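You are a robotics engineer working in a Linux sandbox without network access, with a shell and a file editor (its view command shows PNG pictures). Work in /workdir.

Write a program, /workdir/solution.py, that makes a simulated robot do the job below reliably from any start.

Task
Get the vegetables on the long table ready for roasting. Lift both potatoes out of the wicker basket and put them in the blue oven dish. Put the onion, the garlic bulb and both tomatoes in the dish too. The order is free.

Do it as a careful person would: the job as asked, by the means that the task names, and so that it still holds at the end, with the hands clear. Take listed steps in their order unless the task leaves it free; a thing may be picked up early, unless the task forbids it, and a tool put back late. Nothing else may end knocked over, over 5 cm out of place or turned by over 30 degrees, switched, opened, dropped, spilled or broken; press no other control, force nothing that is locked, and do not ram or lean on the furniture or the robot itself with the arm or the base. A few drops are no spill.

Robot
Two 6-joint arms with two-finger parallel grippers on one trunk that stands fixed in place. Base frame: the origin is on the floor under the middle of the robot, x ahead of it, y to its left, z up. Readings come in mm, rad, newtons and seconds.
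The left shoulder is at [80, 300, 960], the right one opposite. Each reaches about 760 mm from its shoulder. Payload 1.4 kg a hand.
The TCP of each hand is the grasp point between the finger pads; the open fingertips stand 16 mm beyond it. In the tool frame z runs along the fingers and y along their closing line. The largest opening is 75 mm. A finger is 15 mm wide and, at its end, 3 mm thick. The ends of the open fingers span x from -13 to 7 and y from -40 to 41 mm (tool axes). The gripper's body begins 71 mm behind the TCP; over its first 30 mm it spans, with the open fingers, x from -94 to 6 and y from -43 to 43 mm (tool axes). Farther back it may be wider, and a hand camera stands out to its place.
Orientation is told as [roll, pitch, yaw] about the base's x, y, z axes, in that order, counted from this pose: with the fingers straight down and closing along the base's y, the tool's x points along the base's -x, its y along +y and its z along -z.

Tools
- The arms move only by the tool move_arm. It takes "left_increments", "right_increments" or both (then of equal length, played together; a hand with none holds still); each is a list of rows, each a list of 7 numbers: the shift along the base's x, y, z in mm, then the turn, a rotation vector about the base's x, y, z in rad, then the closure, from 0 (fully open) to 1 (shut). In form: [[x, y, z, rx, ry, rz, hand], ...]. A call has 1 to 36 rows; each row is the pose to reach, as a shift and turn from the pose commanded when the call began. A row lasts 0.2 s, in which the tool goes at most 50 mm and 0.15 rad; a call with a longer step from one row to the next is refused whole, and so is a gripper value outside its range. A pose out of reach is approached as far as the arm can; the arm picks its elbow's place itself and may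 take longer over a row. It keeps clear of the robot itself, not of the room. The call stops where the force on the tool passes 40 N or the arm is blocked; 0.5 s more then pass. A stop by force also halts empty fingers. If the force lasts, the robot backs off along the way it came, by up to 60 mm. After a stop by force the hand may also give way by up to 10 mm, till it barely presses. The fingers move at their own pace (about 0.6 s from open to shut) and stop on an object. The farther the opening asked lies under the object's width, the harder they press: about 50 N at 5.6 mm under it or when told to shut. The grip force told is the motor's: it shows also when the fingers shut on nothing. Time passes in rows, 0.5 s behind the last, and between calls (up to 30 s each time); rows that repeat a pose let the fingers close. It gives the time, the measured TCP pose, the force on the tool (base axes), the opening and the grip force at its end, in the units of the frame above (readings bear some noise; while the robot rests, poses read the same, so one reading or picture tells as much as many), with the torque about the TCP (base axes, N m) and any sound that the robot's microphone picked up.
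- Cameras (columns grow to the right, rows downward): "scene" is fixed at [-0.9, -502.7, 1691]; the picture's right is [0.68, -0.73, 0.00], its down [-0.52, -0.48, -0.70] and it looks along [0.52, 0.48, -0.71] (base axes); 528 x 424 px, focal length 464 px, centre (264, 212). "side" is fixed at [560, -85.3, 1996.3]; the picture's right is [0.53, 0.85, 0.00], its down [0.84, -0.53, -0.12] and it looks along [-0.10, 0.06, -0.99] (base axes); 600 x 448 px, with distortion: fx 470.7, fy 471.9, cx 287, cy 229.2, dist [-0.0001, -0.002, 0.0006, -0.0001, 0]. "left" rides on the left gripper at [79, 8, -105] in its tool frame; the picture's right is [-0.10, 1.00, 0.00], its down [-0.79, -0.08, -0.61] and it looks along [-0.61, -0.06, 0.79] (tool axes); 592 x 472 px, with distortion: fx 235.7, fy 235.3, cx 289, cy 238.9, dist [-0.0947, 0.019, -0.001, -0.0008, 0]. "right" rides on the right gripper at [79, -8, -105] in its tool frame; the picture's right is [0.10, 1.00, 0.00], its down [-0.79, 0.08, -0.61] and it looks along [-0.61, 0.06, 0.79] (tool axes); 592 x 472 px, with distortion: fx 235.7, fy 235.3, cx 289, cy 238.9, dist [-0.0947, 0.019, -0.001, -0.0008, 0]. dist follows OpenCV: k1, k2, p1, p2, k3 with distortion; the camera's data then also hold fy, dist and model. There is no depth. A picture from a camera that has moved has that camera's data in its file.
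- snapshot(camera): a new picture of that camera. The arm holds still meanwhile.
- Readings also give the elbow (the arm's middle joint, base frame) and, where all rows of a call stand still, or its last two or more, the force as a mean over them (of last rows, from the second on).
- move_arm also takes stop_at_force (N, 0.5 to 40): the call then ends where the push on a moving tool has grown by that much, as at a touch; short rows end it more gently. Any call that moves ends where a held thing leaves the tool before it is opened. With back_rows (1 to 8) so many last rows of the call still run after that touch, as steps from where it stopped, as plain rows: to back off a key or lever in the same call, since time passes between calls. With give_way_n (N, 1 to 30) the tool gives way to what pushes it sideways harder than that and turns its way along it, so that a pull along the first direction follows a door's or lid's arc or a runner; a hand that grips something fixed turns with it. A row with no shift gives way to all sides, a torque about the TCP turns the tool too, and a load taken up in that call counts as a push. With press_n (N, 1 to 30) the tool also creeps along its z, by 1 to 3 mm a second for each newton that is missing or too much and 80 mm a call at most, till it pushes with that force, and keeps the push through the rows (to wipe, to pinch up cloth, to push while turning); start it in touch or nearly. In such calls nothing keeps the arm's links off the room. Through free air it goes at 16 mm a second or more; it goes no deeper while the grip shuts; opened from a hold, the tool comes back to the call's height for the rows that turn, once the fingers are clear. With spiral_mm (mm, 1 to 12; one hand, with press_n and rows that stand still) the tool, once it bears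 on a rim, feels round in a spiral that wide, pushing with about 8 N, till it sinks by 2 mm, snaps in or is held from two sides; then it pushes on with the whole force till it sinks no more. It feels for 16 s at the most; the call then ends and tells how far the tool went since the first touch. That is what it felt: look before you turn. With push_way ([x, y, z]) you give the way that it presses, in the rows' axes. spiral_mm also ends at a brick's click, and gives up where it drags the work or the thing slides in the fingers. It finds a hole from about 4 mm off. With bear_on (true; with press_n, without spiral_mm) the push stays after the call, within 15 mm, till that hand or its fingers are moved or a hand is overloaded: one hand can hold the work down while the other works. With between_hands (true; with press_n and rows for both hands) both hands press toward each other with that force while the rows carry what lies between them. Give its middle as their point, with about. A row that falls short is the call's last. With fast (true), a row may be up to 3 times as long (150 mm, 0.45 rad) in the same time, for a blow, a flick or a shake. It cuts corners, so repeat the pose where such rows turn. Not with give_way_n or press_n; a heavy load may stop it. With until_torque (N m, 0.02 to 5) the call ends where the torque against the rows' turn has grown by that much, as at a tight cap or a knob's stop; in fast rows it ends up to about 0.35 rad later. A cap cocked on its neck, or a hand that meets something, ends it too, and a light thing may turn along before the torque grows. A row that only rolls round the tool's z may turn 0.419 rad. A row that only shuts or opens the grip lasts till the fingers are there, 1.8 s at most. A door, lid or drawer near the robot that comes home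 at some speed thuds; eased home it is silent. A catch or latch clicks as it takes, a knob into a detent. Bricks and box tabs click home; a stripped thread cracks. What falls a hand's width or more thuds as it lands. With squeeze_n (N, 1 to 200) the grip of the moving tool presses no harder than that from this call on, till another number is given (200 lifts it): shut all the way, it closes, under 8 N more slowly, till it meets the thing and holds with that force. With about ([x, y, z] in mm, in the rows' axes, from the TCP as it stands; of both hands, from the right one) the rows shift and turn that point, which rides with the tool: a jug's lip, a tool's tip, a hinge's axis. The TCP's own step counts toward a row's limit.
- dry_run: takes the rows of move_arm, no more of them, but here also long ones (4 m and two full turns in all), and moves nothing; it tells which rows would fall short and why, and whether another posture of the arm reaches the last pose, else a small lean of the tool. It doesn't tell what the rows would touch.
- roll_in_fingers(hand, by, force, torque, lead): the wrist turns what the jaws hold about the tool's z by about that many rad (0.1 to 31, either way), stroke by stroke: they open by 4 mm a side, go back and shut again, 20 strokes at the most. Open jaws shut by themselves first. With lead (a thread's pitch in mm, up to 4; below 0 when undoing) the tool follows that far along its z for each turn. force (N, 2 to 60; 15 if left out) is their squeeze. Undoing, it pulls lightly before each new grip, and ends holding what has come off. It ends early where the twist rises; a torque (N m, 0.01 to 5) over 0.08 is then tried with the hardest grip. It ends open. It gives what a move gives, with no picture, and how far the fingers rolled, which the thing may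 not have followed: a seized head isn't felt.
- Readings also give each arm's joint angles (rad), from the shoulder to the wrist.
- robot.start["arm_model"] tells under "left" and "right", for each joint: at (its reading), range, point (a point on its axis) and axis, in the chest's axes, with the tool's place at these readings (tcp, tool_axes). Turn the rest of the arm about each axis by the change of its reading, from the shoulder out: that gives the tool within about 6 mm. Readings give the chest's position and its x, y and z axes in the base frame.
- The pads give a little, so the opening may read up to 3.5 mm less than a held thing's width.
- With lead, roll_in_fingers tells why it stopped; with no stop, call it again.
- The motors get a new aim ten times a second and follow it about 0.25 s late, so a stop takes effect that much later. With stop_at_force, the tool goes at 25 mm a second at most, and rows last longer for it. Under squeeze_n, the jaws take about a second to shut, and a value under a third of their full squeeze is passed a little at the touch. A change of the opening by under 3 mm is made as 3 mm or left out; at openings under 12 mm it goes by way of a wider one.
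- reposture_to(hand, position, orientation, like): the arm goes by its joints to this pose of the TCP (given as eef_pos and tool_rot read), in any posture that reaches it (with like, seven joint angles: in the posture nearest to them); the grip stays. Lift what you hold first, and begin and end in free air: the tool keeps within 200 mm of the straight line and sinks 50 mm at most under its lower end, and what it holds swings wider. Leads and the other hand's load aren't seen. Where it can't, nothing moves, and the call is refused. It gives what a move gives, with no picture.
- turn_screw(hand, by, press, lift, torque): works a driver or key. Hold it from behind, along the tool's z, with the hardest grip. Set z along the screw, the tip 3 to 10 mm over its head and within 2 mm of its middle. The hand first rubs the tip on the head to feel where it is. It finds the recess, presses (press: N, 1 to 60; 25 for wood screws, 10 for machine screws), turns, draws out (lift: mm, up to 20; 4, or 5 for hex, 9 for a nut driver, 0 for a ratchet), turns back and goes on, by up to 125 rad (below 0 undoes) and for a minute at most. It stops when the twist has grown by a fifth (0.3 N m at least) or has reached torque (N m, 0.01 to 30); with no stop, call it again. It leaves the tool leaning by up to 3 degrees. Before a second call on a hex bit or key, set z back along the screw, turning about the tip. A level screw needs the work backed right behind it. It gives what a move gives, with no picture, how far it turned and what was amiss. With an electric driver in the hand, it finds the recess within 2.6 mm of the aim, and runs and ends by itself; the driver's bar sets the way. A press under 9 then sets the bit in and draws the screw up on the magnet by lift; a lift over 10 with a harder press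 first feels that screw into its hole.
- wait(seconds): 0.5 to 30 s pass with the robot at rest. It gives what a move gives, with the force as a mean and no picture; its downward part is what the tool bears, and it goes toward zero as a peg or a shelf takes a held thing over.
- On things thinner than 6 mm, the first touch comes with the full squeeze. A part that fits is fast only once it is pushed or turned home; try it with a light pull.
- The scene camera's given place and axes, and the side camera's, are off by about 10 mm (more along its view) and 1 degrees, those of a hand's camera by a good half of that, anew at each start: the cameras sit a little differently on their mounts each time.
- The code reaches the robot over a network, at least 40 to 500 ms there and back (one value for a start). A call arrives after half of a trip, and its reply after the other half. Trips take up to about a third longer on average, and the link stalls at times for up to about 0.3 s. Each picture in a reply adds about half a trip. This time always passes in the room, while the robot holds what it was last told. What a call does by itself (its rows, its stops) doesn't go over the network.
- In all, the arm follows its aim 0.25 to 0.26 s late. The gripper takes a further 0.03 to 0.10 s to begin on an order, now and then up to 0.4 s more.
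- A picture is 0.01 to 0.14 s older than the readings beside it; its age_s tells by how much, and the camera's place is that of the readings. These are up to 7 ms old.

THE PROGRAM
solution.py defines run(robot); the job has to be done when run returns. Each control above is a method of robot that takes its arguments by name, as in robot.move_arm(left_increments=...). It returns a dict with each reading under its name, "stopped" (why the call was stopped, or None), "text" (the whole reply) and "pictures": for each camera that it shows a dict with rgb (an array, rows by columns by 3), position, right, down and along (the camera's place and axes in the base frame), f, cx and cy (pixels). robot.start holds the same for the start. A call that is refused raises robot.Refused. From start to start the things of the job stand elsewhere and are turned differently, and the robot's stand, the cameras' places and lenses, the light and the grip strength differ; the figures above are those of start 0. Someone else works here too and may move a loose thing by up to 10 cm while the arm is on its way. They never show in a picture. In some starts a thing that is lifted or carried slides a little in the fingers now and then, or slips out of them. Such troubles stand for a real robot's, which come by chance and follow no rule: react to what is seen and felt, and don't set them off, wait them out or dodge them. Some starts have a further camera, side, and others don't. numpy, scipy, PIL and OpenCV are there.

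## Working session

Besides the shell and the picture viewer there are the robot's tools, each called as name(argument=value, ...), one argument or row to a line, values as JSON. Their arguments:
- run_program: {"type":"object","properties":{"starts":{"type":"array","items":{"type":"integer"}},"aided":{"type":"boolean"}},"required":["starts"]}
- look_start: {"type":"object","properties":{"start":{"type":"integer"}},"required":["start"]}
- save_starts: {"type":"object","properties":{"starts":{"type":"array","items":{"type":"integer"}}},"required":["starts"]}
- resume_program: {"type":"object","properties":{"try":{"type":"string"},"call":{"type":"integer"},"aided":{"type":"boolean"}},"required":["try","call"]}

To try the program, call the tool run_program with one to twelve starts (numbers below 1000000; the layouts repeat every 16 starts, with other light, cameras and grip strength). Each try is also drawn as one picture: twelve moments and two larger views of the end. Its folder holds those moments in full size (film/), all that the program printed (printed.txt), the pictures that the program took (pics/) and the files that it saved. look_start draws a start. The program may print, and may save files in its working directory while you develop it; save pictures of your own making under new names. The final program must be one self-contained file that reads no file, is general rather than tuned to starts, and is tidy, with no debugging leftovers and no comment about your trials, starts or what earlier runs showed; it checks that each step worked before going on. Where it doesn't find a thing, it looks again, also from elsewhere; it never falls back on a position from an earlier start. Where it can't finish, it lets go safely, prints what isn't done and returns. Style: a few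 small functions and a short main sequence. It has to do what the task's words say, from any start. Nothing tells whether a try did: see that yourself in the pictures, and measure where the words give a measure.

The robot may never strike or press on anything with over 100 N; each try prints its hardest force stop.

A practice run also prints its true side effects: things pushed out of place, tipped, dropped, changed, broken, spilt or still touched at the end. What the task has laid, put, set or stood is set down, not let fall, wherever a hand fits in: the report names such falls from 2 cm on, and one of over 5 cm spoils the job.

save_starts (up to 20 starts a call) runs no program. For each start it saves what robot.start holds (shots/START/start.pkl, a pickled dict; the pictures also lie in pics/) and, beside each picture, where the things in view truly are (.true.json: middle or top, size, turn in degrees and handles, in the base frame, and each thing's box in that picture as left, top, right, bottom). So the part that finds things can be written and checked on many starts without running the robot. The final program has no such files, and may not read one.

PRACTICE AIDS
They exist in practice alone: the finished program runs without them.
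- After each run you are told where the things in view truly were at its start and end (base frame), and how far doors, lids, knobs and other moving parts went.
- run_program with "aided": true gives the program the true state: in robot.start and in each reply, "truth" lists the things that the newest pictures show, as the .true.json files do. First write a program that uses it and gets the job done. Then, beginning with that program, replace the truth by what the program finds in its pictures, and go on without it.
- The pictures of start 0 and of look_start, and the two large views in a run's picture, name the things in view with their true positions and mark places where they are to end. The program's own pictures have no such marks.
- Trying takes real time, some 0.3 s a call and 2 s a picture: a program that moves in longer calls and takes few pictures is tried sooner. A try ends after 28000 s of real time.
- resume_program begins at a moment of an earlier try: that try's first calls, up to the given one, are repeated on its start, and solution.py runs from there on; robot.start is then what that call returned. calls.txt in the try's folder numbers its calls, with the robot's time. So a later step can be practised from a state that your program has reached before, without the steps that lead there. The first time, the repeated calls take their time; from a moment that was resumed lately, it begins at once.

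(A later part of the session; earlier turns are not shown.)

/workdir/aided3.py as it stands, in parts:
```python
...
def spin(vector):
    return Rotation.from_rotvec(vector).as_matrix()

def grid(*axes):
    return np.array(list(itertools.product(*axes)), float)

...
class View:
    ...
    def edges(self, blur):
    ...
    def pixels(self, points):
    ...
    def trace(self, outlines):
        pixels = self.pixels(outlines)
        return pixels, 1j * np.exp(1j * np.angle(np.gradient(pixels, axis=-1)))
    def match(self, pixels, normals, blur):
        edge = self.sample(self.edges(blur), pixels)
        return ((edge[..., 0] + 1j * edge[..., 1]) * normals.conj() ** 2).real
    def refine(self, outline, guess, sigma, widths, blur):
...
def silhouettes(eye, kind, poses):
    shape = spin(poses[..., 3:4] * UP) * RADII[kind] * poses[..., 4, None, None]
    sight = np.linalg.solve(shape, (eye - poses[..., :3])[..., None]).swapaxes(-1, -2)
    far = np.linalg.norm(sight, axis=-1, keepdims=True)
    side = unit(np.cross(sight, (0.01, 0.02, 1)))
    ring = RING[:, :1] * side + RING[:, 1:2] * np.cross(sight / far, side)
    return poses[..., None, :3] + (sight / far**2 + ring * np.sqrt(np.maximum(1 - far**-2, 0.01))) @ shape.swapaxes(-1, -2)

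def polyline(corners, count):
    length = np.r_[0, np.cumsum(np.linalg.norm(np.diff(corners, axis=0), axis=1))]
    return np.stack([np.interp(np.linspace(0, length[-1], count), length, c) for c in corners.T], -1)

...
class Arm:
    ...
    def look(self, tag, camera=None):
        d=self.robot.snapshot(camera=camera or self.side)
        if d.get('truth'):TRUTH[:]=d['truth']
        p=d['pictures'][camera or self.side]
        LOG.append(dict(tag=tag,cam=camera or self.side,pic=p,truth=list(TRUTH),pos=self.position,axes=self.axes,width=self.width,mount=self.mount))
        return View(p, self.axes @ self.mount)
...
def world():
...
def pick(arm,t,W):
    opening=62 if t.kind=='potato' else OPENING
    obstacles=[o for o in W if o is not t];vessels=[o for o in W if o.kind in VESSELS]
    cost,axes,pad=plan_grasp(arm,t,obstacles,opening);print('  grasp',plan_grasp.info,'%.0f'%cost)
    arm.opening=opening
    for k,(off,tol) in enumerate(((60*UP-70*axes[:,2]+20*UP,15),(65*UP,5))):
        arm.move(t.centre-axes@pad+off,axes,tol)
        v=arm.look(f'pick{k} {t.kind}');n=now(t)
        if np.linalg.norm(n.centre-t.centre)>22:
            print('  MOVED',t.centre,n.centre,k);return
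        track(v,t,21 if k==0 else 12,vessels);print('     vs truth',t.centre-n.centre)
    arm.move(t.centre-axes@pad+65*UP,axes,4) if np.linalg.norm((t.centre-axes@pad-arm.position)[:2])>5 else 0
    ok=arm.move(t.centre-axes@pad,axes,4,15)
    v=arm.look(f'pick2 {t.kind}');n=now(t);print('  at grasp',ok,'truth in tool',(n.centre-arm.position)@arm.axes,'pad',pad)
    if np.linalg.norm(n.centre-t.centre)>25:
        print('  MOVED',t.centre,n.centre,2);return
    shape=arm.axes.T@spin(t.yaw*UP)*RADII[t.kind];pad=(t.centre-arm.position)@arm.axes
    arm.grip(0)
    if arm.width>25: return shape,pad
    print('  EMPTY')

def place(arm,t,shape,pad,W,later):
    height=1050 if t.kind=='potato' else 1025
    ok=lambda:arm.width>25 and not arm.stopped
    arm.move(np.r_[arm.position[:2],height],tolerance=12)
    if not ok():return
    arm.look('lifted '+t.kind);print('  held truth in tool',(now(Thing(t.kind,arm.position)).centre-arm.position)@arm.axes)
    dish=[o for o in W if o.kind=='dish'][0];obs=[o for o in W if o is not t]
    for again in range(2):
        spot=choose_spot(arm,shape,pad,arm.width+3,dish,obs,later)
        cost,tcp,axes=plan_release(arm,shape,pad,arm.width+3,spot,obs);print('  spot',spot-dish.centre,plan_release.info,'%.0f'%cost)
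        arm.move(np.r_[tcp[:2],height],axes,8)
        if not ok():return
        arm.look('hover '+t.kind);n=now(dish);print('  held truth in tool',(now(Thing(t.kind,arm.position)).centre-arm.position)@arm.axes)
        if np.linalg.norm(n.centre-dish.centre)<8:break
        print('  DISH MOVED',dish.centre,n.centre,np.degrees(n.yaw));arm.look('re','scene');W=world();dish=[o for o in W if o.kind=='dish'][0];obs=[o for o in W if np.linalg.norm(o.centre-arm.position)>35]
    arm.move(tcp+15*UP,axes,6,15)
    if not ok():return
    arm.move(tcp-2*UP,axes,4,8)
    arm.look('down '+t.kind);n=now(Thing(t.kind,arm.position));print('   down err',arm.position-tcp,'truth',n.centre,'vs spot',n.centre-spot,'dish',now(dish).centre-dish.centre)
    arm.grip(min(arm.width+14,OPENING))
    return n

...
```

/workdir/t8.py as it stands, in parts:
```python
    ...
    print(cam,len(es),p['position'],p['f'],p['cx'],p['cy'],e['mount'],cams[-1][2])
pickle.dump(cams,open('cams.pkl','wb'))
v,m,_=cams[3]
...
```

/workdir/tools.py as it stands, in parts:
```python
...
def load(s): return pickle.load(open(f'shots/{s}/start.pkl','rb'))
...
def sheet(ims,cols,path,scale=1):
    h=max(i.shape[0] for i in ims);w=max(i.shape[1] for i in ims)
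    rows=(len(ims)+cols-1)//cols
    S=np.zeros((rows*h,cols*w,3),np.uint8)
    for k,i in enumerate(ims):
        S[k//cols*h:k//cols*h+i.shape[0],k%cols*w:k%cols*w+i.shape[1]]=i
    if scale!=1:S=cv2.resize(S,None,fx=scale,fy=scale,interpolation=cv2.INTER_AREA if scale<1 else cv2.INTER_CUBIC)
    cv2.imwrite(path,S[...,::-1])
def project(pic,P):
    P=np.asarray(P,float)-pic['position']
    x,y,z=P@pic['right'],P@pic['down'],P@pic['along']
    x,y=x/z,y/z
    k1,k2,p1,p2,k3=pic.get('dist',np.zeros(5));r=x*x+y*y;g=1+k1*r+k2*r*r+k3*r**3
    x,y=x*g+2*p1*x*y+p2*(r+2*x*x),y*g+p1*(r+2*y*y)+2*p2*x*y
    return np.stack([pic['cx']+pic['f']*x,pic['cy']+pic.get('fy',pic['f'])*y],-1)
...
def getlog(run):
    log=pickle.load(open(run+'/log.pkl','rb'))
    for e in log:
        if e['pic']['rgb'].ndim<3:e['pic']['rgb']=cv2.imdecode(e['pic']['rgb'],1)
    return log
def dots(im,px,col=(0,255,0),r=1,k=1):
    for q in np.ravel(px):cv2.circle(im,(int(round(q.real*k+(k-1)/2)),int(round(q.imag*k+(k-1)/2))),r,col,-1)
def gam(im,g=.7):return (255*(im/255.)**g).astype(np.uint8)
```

```bash
cd /workdir; cat > t9.py <<'EOF'
from tools import *
import aided3 as A,sys,pickle
from aided3 import *
cams=pickle.load(open('cams.pkl','rb'))
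V=np.array([(3.7,40,-77),(3.7,62,-60),(3.7,61,-42),(3.7, 44.1, -2.3), (3.7, 41.7, 13.7), (3.7, 37.5, 14), (-8.4, 37.5, 13.7), (-44.6, 37.5, -36)])
def pts(V):return np.stack([polyline(V*(1,s,1),70) for s in(-1,1)])
def fit(v,V,rot=0.012):
    F=pts(V)
    shifts = grid(np.arange(-16, 17, 2), np.arange(-16, 17, 2), np.arange(-39, 40, 3)) @ v.axes
    sc=v.match(*v.trace(F-shifts[:,None,None]), 2).mean((1, 2));best=shifts[sc.argmax()]
    out=lambda p:(F-p[:3]-v.eye)@spin(p[3:])+v.eye
    return v.refine(out,np.r_[best,0,0,0],np.r_[[10.]*3,[rot]*3],(4,2.5),1)
for it in range(3):
    M=[fit(v,V) for v,_,_ in cams]
    for (m,s),c in zip(M,cams):print(m[:3],np.degrees(m[3:]),'%.2f'%s,c[1],m[:3]@c[0].axes.T)
    def cost(x):
        W=V.copy();W[:3]=x.reshape(3,3);F=pts(W)
        return -np.mean([v.match(*v.trace((F-m[:3]-v.eye)@spin(m[3:])+v.eye),2 if it==0 else 1).mean() for (v,_,_),(m,s) in zip(cams,M)])+1e-4*((W[:3,0]-3.7)**2).sum()
    r=minimize(cost,V[:3].ravel(),method='Powell');V[:3]=r.x.reshape(3,3);print(r.fun,V[:3])
ims=[]
for (v,_,_),(m,s) in list(zip(cams,M))[2:8]:
    F=v.fields[1];im=np.repeat(np.clip(np.hypot(F[...,0],F[...,1])*150,0,255).astype(np.uint8)[...,None],3,2);im=cv2.resize(im,None,fx=1.5,fy=1.5)
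    dots(im,v.pixels((pts(V)-m[:3]-v.eye)@spin(m[3:])+v.eye),(255,0,0),k=1.5);ims.append(im[270:660,120:780])
sheet(ims,2,'v/a.png')
EOF
python3 t9.py
```

```text
[-5.8  4.4 -3. ] [-0.2 -0.7 -0.1] 0.75 [-7.   4.9 -4.5] [4.9 6.1 0.9]
[ 6.5 -3.   5.5] [-0.9 -1.4  0. ] 0.66 [ 5.9 -1.5 -3.5] [-2.4 -8.7  0.3]
[ 6.8 -6.7 -2.2] [-0.4 -0.1 -0.6] 0.82 [ 6.7 -5.  -4.1] [-7.3 -3.5 -5.5]
[3.3 0.6 2.3] [-0.7 -0.9  0.5] 0.74 [ 2.3  0.9 -2.9] [ 0.9 -4.  -0.2]
[12.5  1.5 -0.2] [ 0.2 -0.5 -0.9] 0.71 [11.7  2.7 -1.8] [ 0.3 -9.8 -7.9]
[-5.6 -1.  10. ] [-0.6 -0.4  0.6] 0.77 [-6.4 -1.4  7.8] [-1.6 -1.8 11.2]
[-7.8 -6.2  4.3] [-0.2 -0.2 -1.5] 0.74 [-13.8  -7.2  11.3] [-5.4  4.   8.5]
[ 6.6  1.6 -6.5] [ 0.4 -0.6  0.9] 0.89 [ 4.6 -0.5 -6.8] [ 2.3 -1.1 -9.1]
-0.7549404544979214 [[  3.1  40.5 -76.3]
 [  7.2  61.3 -60.2]
 [  3.3  61.  -42.4]]
[-6.4  5.3 -3.6] [-0.  -0.4  0.2] 0.80 [-7.   4.9 -4.5] [5.9 6.8 0.7]
[ 7.5 -3.9 -3.8] [-0.7 -0.7 -0.3] 0.74 [ 5.9 -1.5 -3.5] [-3.1 -3.9 -7.9]
[ 6.4 -5.1 -2.2] [ 0.   0.  -0.2] 0.85 [ 6.7 -5.  -4.1] [-5.7 -3.3 -5.3]
[ 3.9  1.1 -5. ] [-0.  -0.3  0.5] 0.78 [ 2.3  0.9 -2.9] [ 1.4  0.1 -6.3]
[11.4  4.7 -1.6] [0.7 0.  0.2] 0.75 [11.7  2.7 -1.8] [ 3.6 -8.4 -8.5]
[-6.2  0.4  9.5] [-0.4  0.   1.1] 0.77 [-6.4 -1.4  7.8] [-0.2 -0.9 11.3]
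[-8.2 -2.3  3.9] [ 0.8 -0.1 -0.3] 0.77 [-13.8  -7.2  11.3] [-1.5  4.3  8.2]
[ 5.8  0.5 -6.7] [ 0.1 -0.3  0.5] 0.91 [ 4.6 -0.5 -6.8] [ 1.  -0.5 -8.8]
-0.6968817276568992 [[  2.4  40.4 -75.9]
 [  7.2  61.3 -60.2]
 [  3.3  61.  -42.7]]
[-6.4  5.6 -3.4] [ 0.  -0.4  0.3] 0.80 [-7.   4.9 -4.5] [6.2 6.7 0.9]
[ 7.7 -4.  -3.5] [-0.8 -0.8 -0.3] 0.74 [ 5.9 -1.5 -3.5] [-3.2 -4.2 -7.7]
[ 6.3 -5.  -2. ] [ 0.1  0.  -0.2] 0.85 [ 6.7 -5.  -4.1] [-5.6 -3.3 -5.1]
[ 3.9  1.1 -4.9] [-0.  -0.3  0.5] 0.79 [ 2.3  0.9 -2.9] [ 1.5  0.1 -6.2]
[11.4  4.8 -1.7] [0.7 0.  0.2] 0.75 [11.7  2.7 -1.8] [ 3.6 -8.3 -8.6]
[-6.2  1.2  9.6] [-0.2  0.1  1.4] 0.76 [-6.4 -1.4  7.8] [ 0.5 -0.9 11.5]
[-8.   0.2  1.7] [ 1.2 -0.   0.6] 0.80 [-13.8  -7.2  11.3] [1.  5.2 6.2]
[ 5.7 -0.6 -6.6] [-0.1 -0.3  0.1] 0.91 [ 4.6 -0.5 -6.8] [-0.1 -0.5 -8.7]
-0.6990356562995946 [[  3.1  40.  -75.9]
 [  7.2  61.4 -60.3]
 [  3.3  61.  -42.7]]
```

View /workdir/v/a.png

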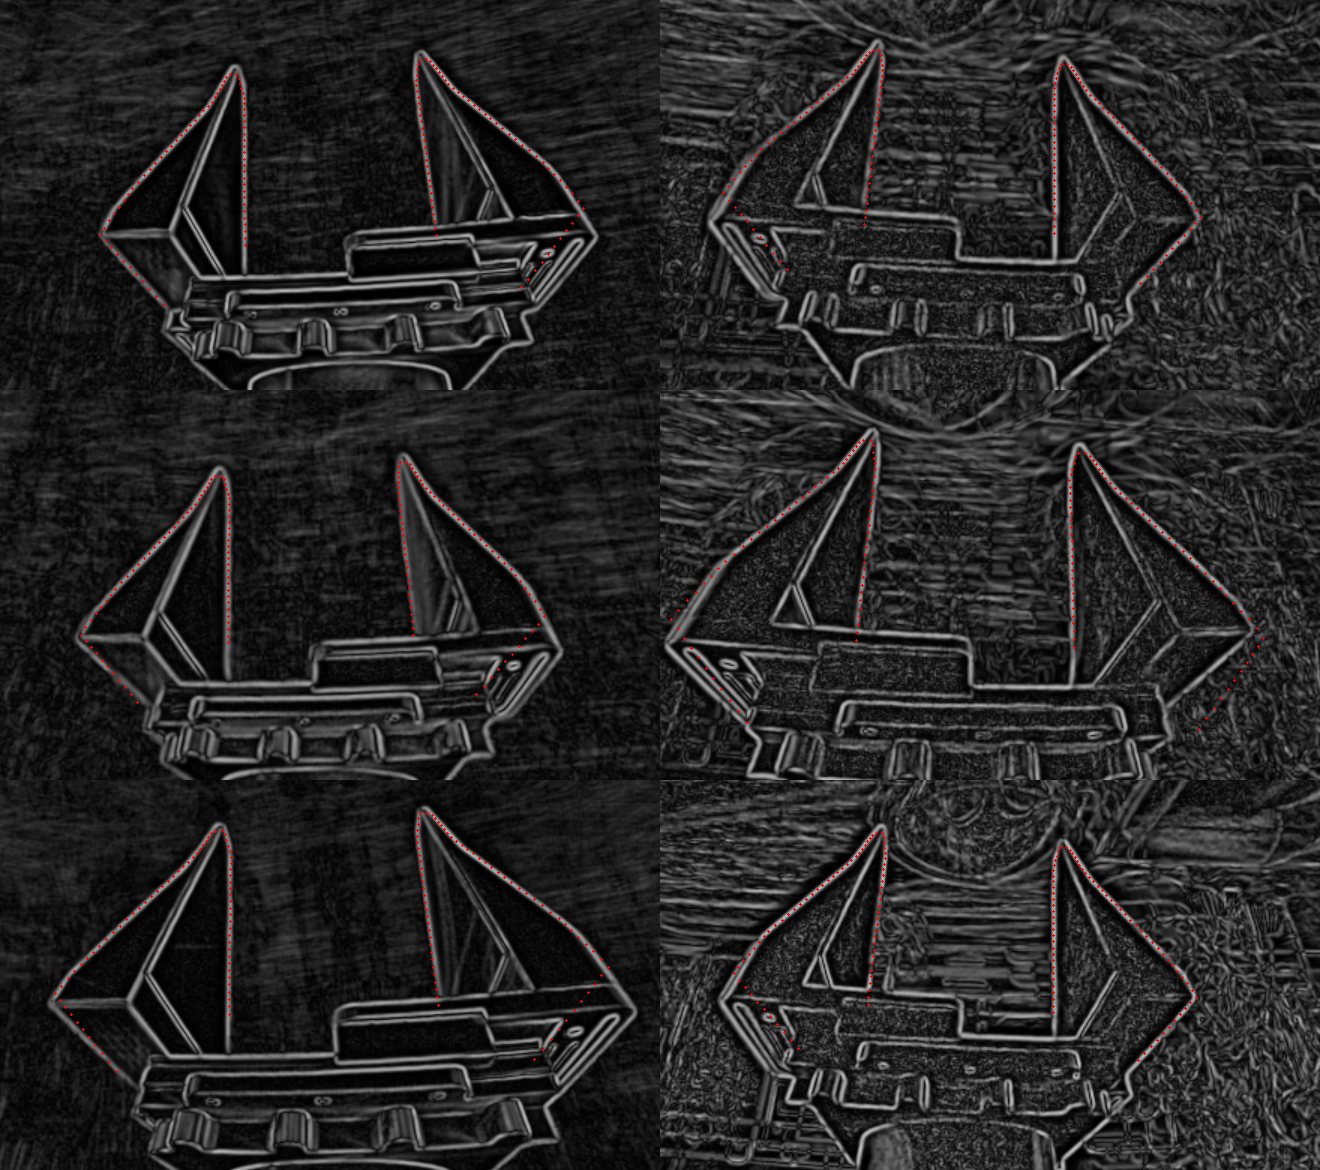

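```bash
cd /workdir; cat > t10.py <<'EOF'
from tools import *
import aided3 as A,sys,pickle
from aided3 import *
V=np.array([(3.5,60,-41),(3.7, 44.1, -2.3), (3.7, 41.7, 13.7), (3.7, 37.5, 14), (-8.4, 37.5, 13.7), (-44.6, 37.5, -36)])
F=np.stack([polyline(V*(1,s,1),45) for s in(-1,1)])
def fit(e,pics):
    p=dict(e['pic']);p['position']=(p['position']-e['pos'])@e['axes']
    for k in('right','down','along'):p[k]=p[k]@e['axes']
    v=View(p)
    for b in(1,2):v.fields[b]=np.mean([View(q).edges(b) for q in pics],0)
    shifts = grid(np.arange(-18, 19, 1.5), np.arange(-18, 19, 1.5), np.arange(-36, 37, 3)) @ v.axes
    sc=v.match(*v.trace(F-shifts[:,None,None]), 2).mean((1, 2));best=shifts[sc.argmax()]
    m,s=v.refine(lambda p:F-p,best,np.r_[[10.]*3],(4,2.5),1)
    return '%s %.2f'%(m,s)
for s in (0,2,3,5):
  log=getlog(f'runs/007_start{s}');st=load(s)
  for cam in('left','right'):
    es=[e for e in log if e['cam']==cam and e['width']>74];p0=st['pictures'][cam]
    print(s,cam,'|',fit(es[0],[p0]),'|',fit(es[0],[es[0]['pic']]),'|',fit(es[0],[es[1]['pic']]),'| 3:',fit(es[0],[p0,es[0]['pic'],es[1]['pic']]),'| all',fit(es[0],[e['pic'] for e in es]))
EOF
python3 t10.py
```

```text
0 left | [-7.7  4.4 -2.2] 0.85 | [-6.8  5.  -4.2] 0.83 | [-7.1  4.6 -2.7] 0.90 | 3: [-7.2  4.6 -2.9] 0.80 | all [-6.9  4.8 -3.5] 0.86
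0 right | [ 5.9 -1.5 -2.9] 0.91 | [ 5.8 -1.6 -3. ] 0.81 | [ 5.6 -1.7 -2.8] 0.76 | 3: [ 5.7 -1.5 -2.8] 0.78 | all [ 5.3 -1.5 -1.9] 0.76
2 left | [ 6.4 -5.  -2.8] 0.94 | [ 6.8 -5.  -3.5] 0.94 | [ 6.5 -4.9 -2.6] 0.84 | 3: [ 6.6 -4.9 -2.9] 0.86 | all [ 6.6 -5.  -3. ] 0.91
2 right | [ 2.5  0.9 -3.8] 0.83 | [ 2.5  0.9 -2.6] 0.89 | [ 2.6  0.8 -3.3] 0.82 | 3: [ 2.6  0.9 -3.3] 0.81 | all [ 2.6  0.8 -3.1] 0.80
3 left | [9.9 1.9 0.4] 0.85 | [11.9  2.7 -1.4] 0.84 | [12.   2.8 -2.1] 0.82 | 3: [11.6  2.6 -2.3] 0.75 | all [11.8  2.9 -1.2] 0.80
3 right | [-6.5 -1.5  6.1] 0.86 | [-6.4 -1.5  8.4] 0.89 | [-6.4 -1.5  8.1] 0.91 | 3: [-6.4 -1.5  7.6] 0.83 | all [-6.4 -1.5  8.3] 0.89
5 left | [-8.6 -4.   2.7] 0.81 | [-7.9 -3.7  1.8] 0.86 | [-8.2 -4.   3.1] 0.85 | 3: [-8.3 -3.9  2.9] 0.78 | all [-8.3 -3.9  3.4] 0.84
5 right | [ 4.7 -0.5 -6.8] 0.91 | [ 4.8 -0.6 -6.3] 0.96 | [ 4.9 -0.6 -6.5] 0.98 | 3: [ 4.8 -0.5 -6.6] 0.93 | all [ 4.9 -0.6 -6.6] 0.97
```

```bash
cd /workdir; for s in 0 2 3; do echo == $s; grep -v "^   move\|^left_\|^right_\|^chest\|^WORLD" runs/007_start$s/printed.txt | cut -c1-130 | tr -s ' ' | awk '/^STEP/{printf "\n"} {printf "%s |",$0}' | sed 's/np.float64//g;s/array//g;s/held truth in tool/held/g;s/truth in tool/tool/g;s/shift \[[^]]*\]//g;s/track [a-z]* \[[^]]*\]//g'; echo; done
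```

```text
== 0
mount left [-7. 4.9 -4.5] 0.8530523260761315 |mount right [ 5.9 -1.5 -3.5] 0.8369720580217443 |
STEP tomato [505. 245. 928.] todo 6 | grasp (([5., 0., 0.]), (0.0)) 2 |  scale 1.02  score 0.92 | vs truth [-0.7 -2. 0.4] |  scale 1.01  score 0.91 | vs truth [-1.8 -2.1 0.3] | at grasp True tool [-6.5 1.1 -0. ] pad [-5. -0. 1.] | grip 0 49.6 9.8 None 21.5 | held [-6.1 0.5 -3.9] | spot [-56. -64. -54.] [49. 8. 12.] 203 | held [-2.3 1.5 -2.6] | down err [ 7.9 -5.3 10.3] truth [ 542. -144. 947.] vs spot [ 8. 0. 36.] dish [0. 0. 0.] | grip 63.6 63.6 0.1 None 35.7 | rolled [ 13. 6. -11.] |
STEP garlic [530. 170. 925.] todo 5 | grasp (([11., 0., 0.]), (3.0)) 8 |  scale 1.02  score 0.86 | vs truth [-7. -0.1 0.5] |  scale 1.03  score 0.80 | vs truth [-8.7 -0.3 0.9] | at grasp True tool [-12.4 1.7 7.9] pad [-4.4 -0. 3.9] | grip 0 47.2 11.8 None 51.6 | held [-12.9 1.3 4.6] | spot [-14. 0. -54.] [45. 8. 12.] 56 | held [-10. 0.6 5.8] | down err [ 1.6 -1.4 -0.1] truth [583. -80. 936.] vs spot [ 7. 0. 25.] dish [0. 0. 0.] | grip 61.2 60.8 0.0 None 61.3 | rolled [15. -7. -5.] |
STEP tomato [600. 396. 928.] todo 4 | grasp (([25., 0., 0.]), (0.0)) 9 |  scale 1.00  score 0.84 | vs truth [-2.5 0.3 0.1] |  scale 1.00  score 0.85 | vs truth [-0.9 0.3 0.2] | at grasp True tool [-5.2 0.2 3.1] pad [-5. 0. 1.] | grip 0 50.4 11.6 None 77.6 | held [-6.3 -0.2 -0.5] | spot [ 14. 80. -54.] [ 41. -24. -36.] 64 | held [-6.1 0.3 -2.6] | down err [0.4 0.4 1.8] truth [603. 4. 940.] vs spot [-1. 4. 29.] dish [0. 0. 0.] | grip 64.4 64.0 0.0 None 88.8 | rolled [ 7. -9. -6.] |
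STEP onion [650. 170. 932.] todo 3 | grasp (([37., 0., 0.]), (0.0)) 11 |  scale 1.01  score 0.90 | vs truth [-3.3 -1.9 0.4] |  scale 1.02  score 0.91 | vs truth [-1.1 -2.4 0.9] | at grasp True tool [-6.7 2.4 -1.2] pad [-5. -0. 1.] | grip 0 59.6 11.1 None 106.4 | held [-5.9 1.2 2. ] | spot [-42. 16. -54.] [39. 16. 24.] 49 | held [-4.4 1. 2.6] | down err [ 4.1 -2.5 5.1] truth [554. -65. 939.] vs spot [ 6. -1. 28.] dish [0. 0. 0.] | grip 73.6 73.6 0.0 None 118.7 | rolled [-1. -3. -1.] |
STEP potato [ 608. -349. 933.] todo 2 | grasp (([ 27., 8., -12.]), (6.0)) 83 |  scale 0.97  score 0.82 | vs truth [-14.1 3.4 -0.8] |  scale 1.00  score 0.66 | vs truth [-17.6 6.1 -0.2] | at grasp True tool [-16. -1.7 15.6] pad [-2.5 -1.3 6.3] | grip 0 42.4 7.9 None 139.0 | held [-17.4 -0.1 15.1] | spot [-42. 96. -54.] [ 33. 0. -24.] 23 | held [-18.8 3.8 14.8] | down err [ 0.1 -0.3 -2.6] truth [568. 23. 935.] vs spot [20. 7. 24.] dish [0. 0. 0.] | grip 56.4 56.0 0.1 None 149.7 | rolled [ 3. 2. -2.] |
STEP potato [ 607. -410. 934.] todo 1 | grasp (([29., -8., 12.]), (3.0)) 37 |  scale 0.99  score 0.60 | vs truth [ 4. -12.5 -1.2] |  scale 0.98  score 0.71 | vs truth [ 4.9 -5.5 -1.8] | at grasp True tool [ 2.8 11.6 -0.4] pad [-3.7 0.7 3.6] | grip 0 41.6 8.5 None 168.8 | held [ 5. 0.5 -0.9] | spot [ 14. -96. -54.] [29. -8. 0.] 92 | held [ 4.1 3. -1.1] | down err [0.8 0. 0.6] truth [ 599. -174. 936.] vs spot [-5. 2. 25.] dish [0. 0. 0.] | grip 55.6 55.6 0.1 None 178.8 | rolled [ 0. 2. -5.] |
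== 2
mount left [ 6.7 -5. -4.1] 0.9441381242760428 |mount right [ 2.3 0.9 -2.9] 0.8744769990630806 |
STEP tomato [414. 202. 928.] todo 6 | grasp (([5., 0., 0.]), (0.0)) 2 |  scale 1.01  score 0.91 | vs truth [ 4.3 -6.2 0.2] |  scale 1.00  score 0.90 | vs truth [ 1.9 -2.5 0.1] | at grasp True tool [-1.7 1.4 0.4] pad [-5. 0. 1.] | grip 0 48.8 8.4 None 22.6 | held [-1.5 1.1 -1.3] | spot [ 42. -16. -54.] [ 43. -8. -12.] 48 | held [2.2 1.9 1.5] | down err [ 2.1 -2. 2.7] truth [584. -43. 936.] vs spot [ 2. 3. 25.] dish [0. 0. 0.] | grip 62.8 62.7 0.1 None 37.4 | rolled [-6. -2. 0.] |
STEP tomato [523. 434. 928.] todo 5 | grasp (([11., 0., 0.]), (0.0)) 3 |  scale 0.99  score 0.95 | vs truth [ 7.2 -2.1 -0.1] |  scale 0.99  score 0.93 | vs truth [ 5.2 -2.5 -0.2] | at grasp True tool [0.5 2.8 2.8] pad [-5. -0. 1.] | grip 0 48.5 8.0 None 53.9 | held [ 1.6 -0.2 1.2] | spot [ 28. 80. -54.] [ 29. -8. -24.] 22 | held [1. 1.3 2.9] | down err [ 2.3 -1.3 0.4] truth [570. 54. 935.] vs spot [ 2. 4. 24.] dish [0. 0. 0.] | grip 62.5 62.4 0.1 None 66.8 | rolled [ 5. -1. -1.] |
STEP garlic [480. 220. 925.] todo 4 | grasp (([5., 0., 0.]), (3.0)) 6 |  scale 0.95  score 1.00 | vs truth [ 2.7 -8.3 -0.8] |  scale 1.01  score 0.84 | vs truth [-5.6 -3.8 0.3] | at grasp True tool [-10.7 4.5 3.6] pad [-4.7 0. 4. ] | grip 0 46.9 10.0 None 86.6 | held [-9.5 -0.7 3.5] | spot [-56. -0. -54.] [21. 16. 36.] 30 | held [-8. 2.8 4.3] | down err [ 0.5 -0.1 1.5] truth [487. -27. 935.] vs spot [ 3. 3. 24.] dish [0. 0. 0.] | grip 59.5 59.4 0.0 None 97.5 | rolled [ 8. -1. -4.] |
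STEP onion [600. 220. 932.] todo 3 | grasp (([25., 0., 0.]), (0.0)) 8 |  scale 1.02  score 0.93 | vs truth [ 3.2 -7.9 0.6] |  scale 1.01  score 0.94 | vs truth [-0. -5.3 0.5] | at grasp True tool [-5.4 5.4 -0.6] pad [-5. -0. 1.] | grip 0 59.1 11.0 None 113.9 | held [-5.5 -0.1 -4. ] | spot [-28. 80. -54.] [17. 16. 36.] 13 | held [-5.3 2.3 -4.6] | down err [ 0.9 -1. -1.9] truth [510. 49. 939.] vs spot [-2. -1. 28.] dish [0. 0. 0.] | grip 73.1 73.3 0.0 None 123.8 | rolled [-1. 2. -1.] |
STEP potato [ 558. -299. 933.] todo 2 | grasp (([ 27., 8., -12.]), (6.0)) 65 |  scale 0.98  score 0.76 | vs truth [-11.4 -3.2 -0.5] |  scale 1.00  score 0.73 | vs truth [-17. 3.1 -0.1] | at grasp True tool [-14.5 -1.7 12.9] pad [-2.5 -1.3 6.3] | grip 0 43.2 11.5 None 142.9 | held [-17.9 -1.2 11.3] | spot [ 42. -80. -54.] [ 27. -8. -36.] 17 | held [-15.9 -2.1 15.8] | down err [1.2 0.8 0.8] truth [ 602. -114. 933.] vs spot [20. -4. 22.] dish [0. 0. 0.] | grip 57.2 57.4 0.1 None 153.2 | rolled [0. 0. 0.] |
STEP potato [ 561. -362. 934.] todo 1 | grasp (([17., -8., 12.]), (3.0)) 36 |  scale 0.98  score 0.66 | vs truth [ 5.9 -10.8 -1.5] |  scale 1.01  score 0.70 | vs truth [ 4.2 -4.6 -0.7] | at grasp True tool [ 0.7 -1.5 3.7] pad [-4.2 0.6 3.8] | grip 0 43.6 9.7 None 172.9 | held [ 2.3 -4.8 2.2] | spot [-14. -64. -54.] [17. 0. 24.] 8 | held [ 2.3 -1.9 1.2] | down err [-0.2 0. -2.9] truth [524. -98. 934.] vs spot [-2. -4. 23.] dish [0. 0. 0.] | grip 57.6 57.8 0.0 None 184.8 | rolled [-2. 0. -1.] |
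== 3
mount left [11.7 2.7 -1.8] 0.8590072081856122 |mount right [-6.4 -1.4 7.8] 0.8920285679668004 |
STEP tomato [499. 416. 928.] todo 6 | grasp (([5., 0., 0.]), (0.0)) 2 |  scale 0.99  score 0.81 | vs truth [-5.8 1.1 -0.1] |  scale 0.99  score 0.77 | vs truth [-4.9 0.8 -0.2] | at grasp True tool [-10.4 -2.4 0. ] pad [-5. 0. 1.] | grip 0 47.9 8.4 None 28.3 | held [-9. 1.3 -7. ] | spot [ 42. -16. -54.] [ 33. -8. -12.] 33 | held [-7.6 -1.5 -2. ] | down err [ 1.8 0. -0.6] truth [533. -46. 938.] vs spot [ 1. -0. 27.] dish [0. 0. 0.] | grip 61.8 61.8 0.0 None 42.9 | rolled [-4. 6. -3.] |
STEP tomato [430. 299. 928.] todo 5 | grasp (([5., 0., 0.]), (0.0)) 2 |  scale 0.97  score 0.89 | vs truth [-1.8 5. -0.5] |  scale 0.97  score 0.87 | vs truth [ 1. 4.3 -0.9] | at grasp True tool [-4.1 -4.6 -0.9] pad [-5. -0. 1.] | grip 0 50.8 9.2 None 61.1 | held [-3.6 0.3 -2.5] | spot [ 42. 64. -54.] [25. 0. 0.] 18 | held [-4.4 -0.9 -3.2] | down err [ 3.1 -1.1 -2.1] truth [533. 33. 936.] vs spot [ 1. -1. 25.] dish [0. 0. 0.] | grip 64.6 64.6 0.1 None 74.0 | rolled [ 5. -2. -2.] |
STEP onion [550. 220. 932.] todo 4 | grasp (([15., 0., 0.]), (0.0)) 4 |  scale 1.00  score 0.90 | vs truth [-5.6 1. 0. ] |  scale 1.00  score 0.86 | vs truth [-4.8 0.6 0. ] | at grasp True tool [-10.9 -0.3 -1.4] pad [-5. -0. 1.] | grip 0 59.6 12.1 None 95.2 | held [-10.5 0.7 -2. ] | spot [-28. -16. -54.] [23. 0. 0.] 10 | held [-11.7 -1.8 -1.1] | down err [ 1. -1.5 0.9] truth [467. -52. 939.] vs spot [ 5. -6. 28.] dish [0. 0. 0.] | grip 73.6 73.6 0.0 None 109.5 | rolled [ 3. -2. -1.] |
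STEP garlic [430. 220. 925.] todo 3 | grasp (([5., 0., 0.]), (3.0)) 6 |  scale 0.95  score 0.93 | vs truth [-4.1 3.3 -0.8] |  scale 1.02  score 0.80 | vs truth [-8.5 4.6 0.6] | at grasp True tool [-14. -1.1 3.8] pad [-4.7 0. 4. ] | grip 0 46.9 14.8 None 126.8 | held [-14.6 -2.2 3.2] | spot [-14. 80. -54.] [11. 0. 0.] 5 | held [-14.7 -1.9 1.8] | down err [0.9 0.4 0.4] truth [484. 43. 932.] vs spot [ 8. -7. 21.] dish [0. 0. 0.] | grip 60.9 60.9 0.1 None 138.1 | rolled [ 1. -1. -1.] |
STEP potato [ 511. -362. 934.] todo 2 | grasp (([ 7., 0., 12.]), (6.0)) 54 |  scale 1.00  score 0.79 | vs truth [19. -8.2 -0.9] |  scale 1.01  score 0.75 | vs truth [13.4 -6.2 -0.8] | at grasp True tool [9.3 2.1 4.4] pad [-4.3 0.2 7. ] | grip 0 43.3 13.2 None 164.1 | held [10.3 0.3 2.7] | spot [ 42. -80. -54.] [19. 0. 0.] 9 | held [11.8 -4.8 7. ] | down err [ 0.2 -0.6 1.8] truth [ 522. -123. 935.] vs spot [-10. -13. 24.] dish [0. 0. 0.] | grip 57.2 57.1 0.0 None 176.7 | rolled [ 0. 4. -2.] |
STEP potato [ 515. -307. 933.] todo 1 | grasp (([ 7., 8., -12.]), (3.0)) 14 |  scale 1.04  score 0.80 | vs truth [ 5.2 -3.7 0.8] |  scale 0.97  score 0.83 | vs truth [ 3.1 -1.1 -0.9] | at grasp True tool [-0.6 2. 3.8] pad [-4.7 -0.5 3.9] | grip 0 50.1 11.9 None 193.6 | held [0.6 0.9 6. ] | spot [-42. -96. -54.] [ 5. 0. 24.] 31 | held [ 1.4 -2.5 6.1] | down err [1.4 0.2 0.5] truth [ 448. -132. 934.] vs spot [ 0. -6. 23.] dish [0. 0. 0.] | grip 64.0 64.0 0.1 None 206.3 | rolled [ 3. -2. -1.] |
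```

```bash
cd /workdir; cat > t11.py <<'EOF'
from tools import *
import aided3 as A,sys
from aided3 import *
ims=[];kind=sys.argv[1]
for run in sys.argv[2:]:
  for e in getlog('runs/'+run):
    if e['tag'].startswith('pick') and kind in e['tag']:
        A.TRUTH[:]=e['truth'];W=A.world();v=View(e['pic'],e['axes']@e['mount'])
        ts=[t for t in W if t.kind==kind];t=min(ts,key=lambda t:np.linalg.norm((t.centre-e['pos'])[1:2]))
        c=v.pixels(t.centre);k=np.linalg.norm(t.centre-v.eye)/235*2.2
        M=np.array([[k,0,130-k*c.real],[0,k,110-k*c.imag]])
        im=e['pic']['rgb'];im=cv2.warpAffine(im,M,(260,220),flags=cv2.INTER_CUBIC);im=gam(np.clip(im*(230/np.percentile(im,90)),0,255),.8)
        for t in ts:dots(im,((v.pixels(silhouettes(v.eye,kind,np.r_[t.centre,t.yaw,1]))-c)*k+130+110j)[::2])
        cv2.putText(im,run[-6:]+' '+e['tag'],(5,15),0,.5,(255,255,0),1);ims.append(im)
sheet(ims[:30],6,'v/a.png')
EOF
python3 t11.py potato 007_start0 007_start2 007_start3; cp v/a.png v/b.png; python3 t11.py garlic 007_start0 007_start2 007_start3
```

```text
(no output)
```

View /workdir/v/b.png

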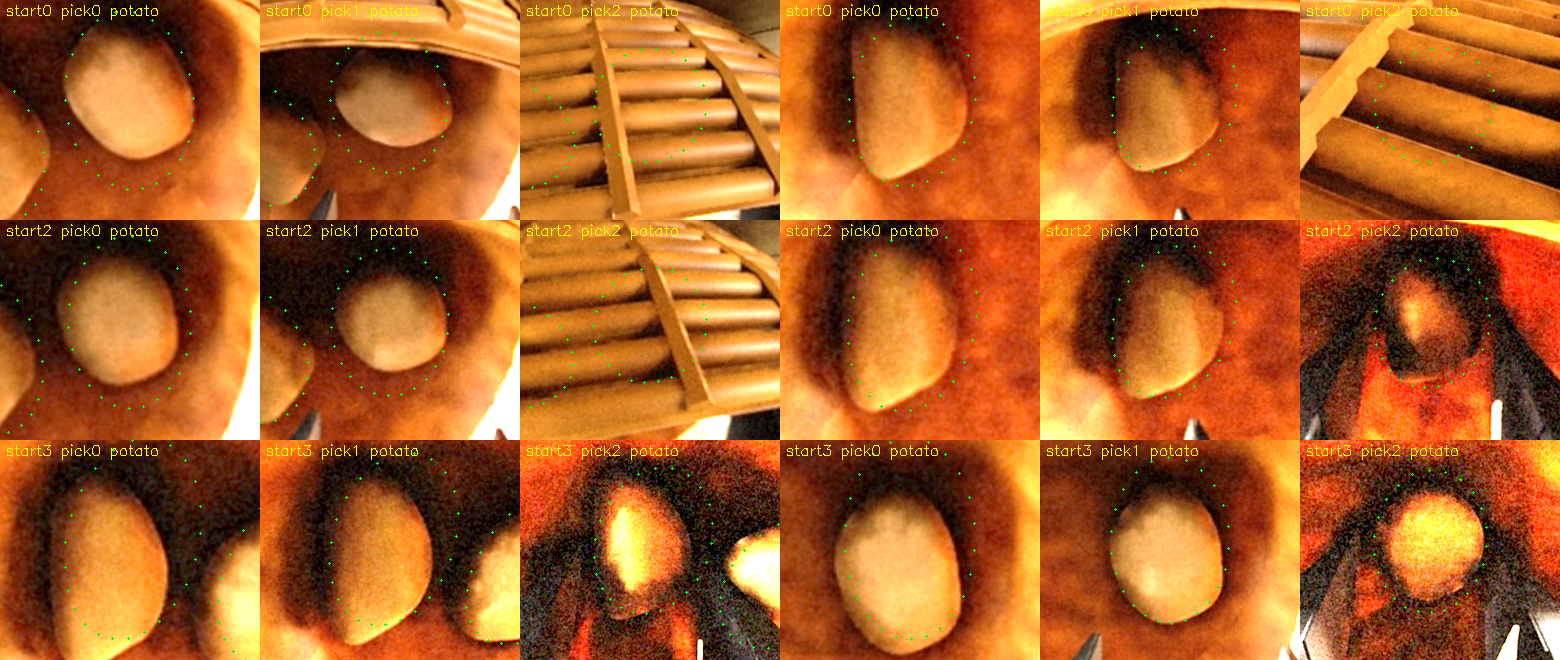

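View /workdir/v/a.png

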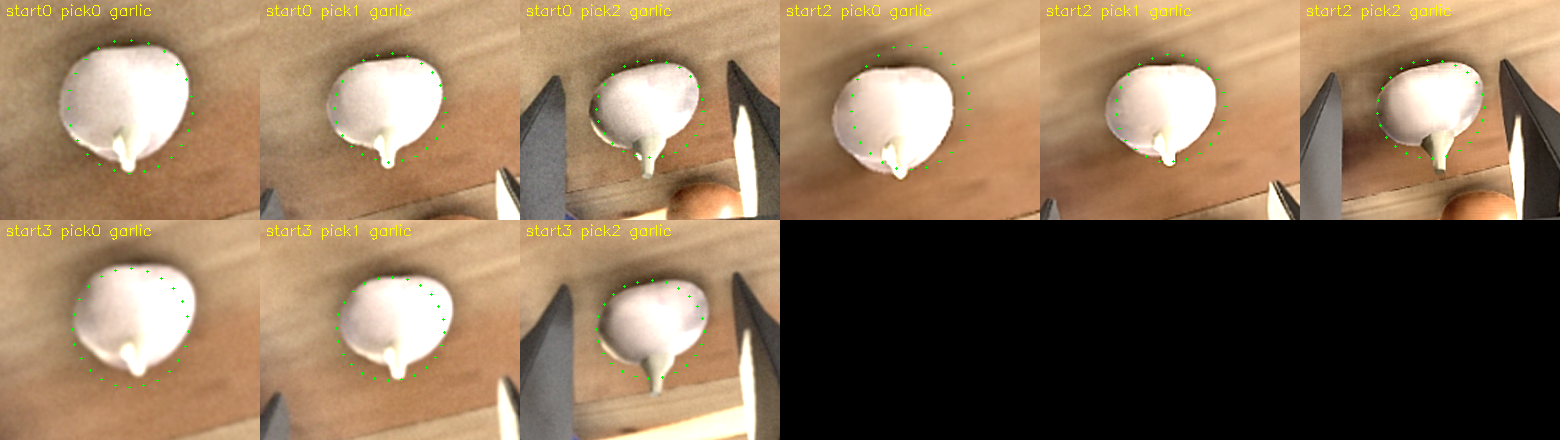

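```bash
cd /workdir; cat > t12.py <<'EOF'
from tools import *
import sys
ims=[]
for run in sys.argv[1:]:
  log=getlog('runs/'+run);sv=[e for e in log if e['tag']=='survey' and e['cam'] in('left','right')]
  d=[e for e in log if e['tag']=='dish']
  for e in sv[:2]+[sv[-2]]:ims.append(gam(e['pic']['rgb'][:270],.8))
  for e in d[-2:]+[sv[-1]]:ims.append(gam(e['pic']['rgb'][:270],.8))
sheet(ims,3,'v/a.png')
EOF
python3 t12.py 007_start0 007_start3
```

```text
(no output)
```

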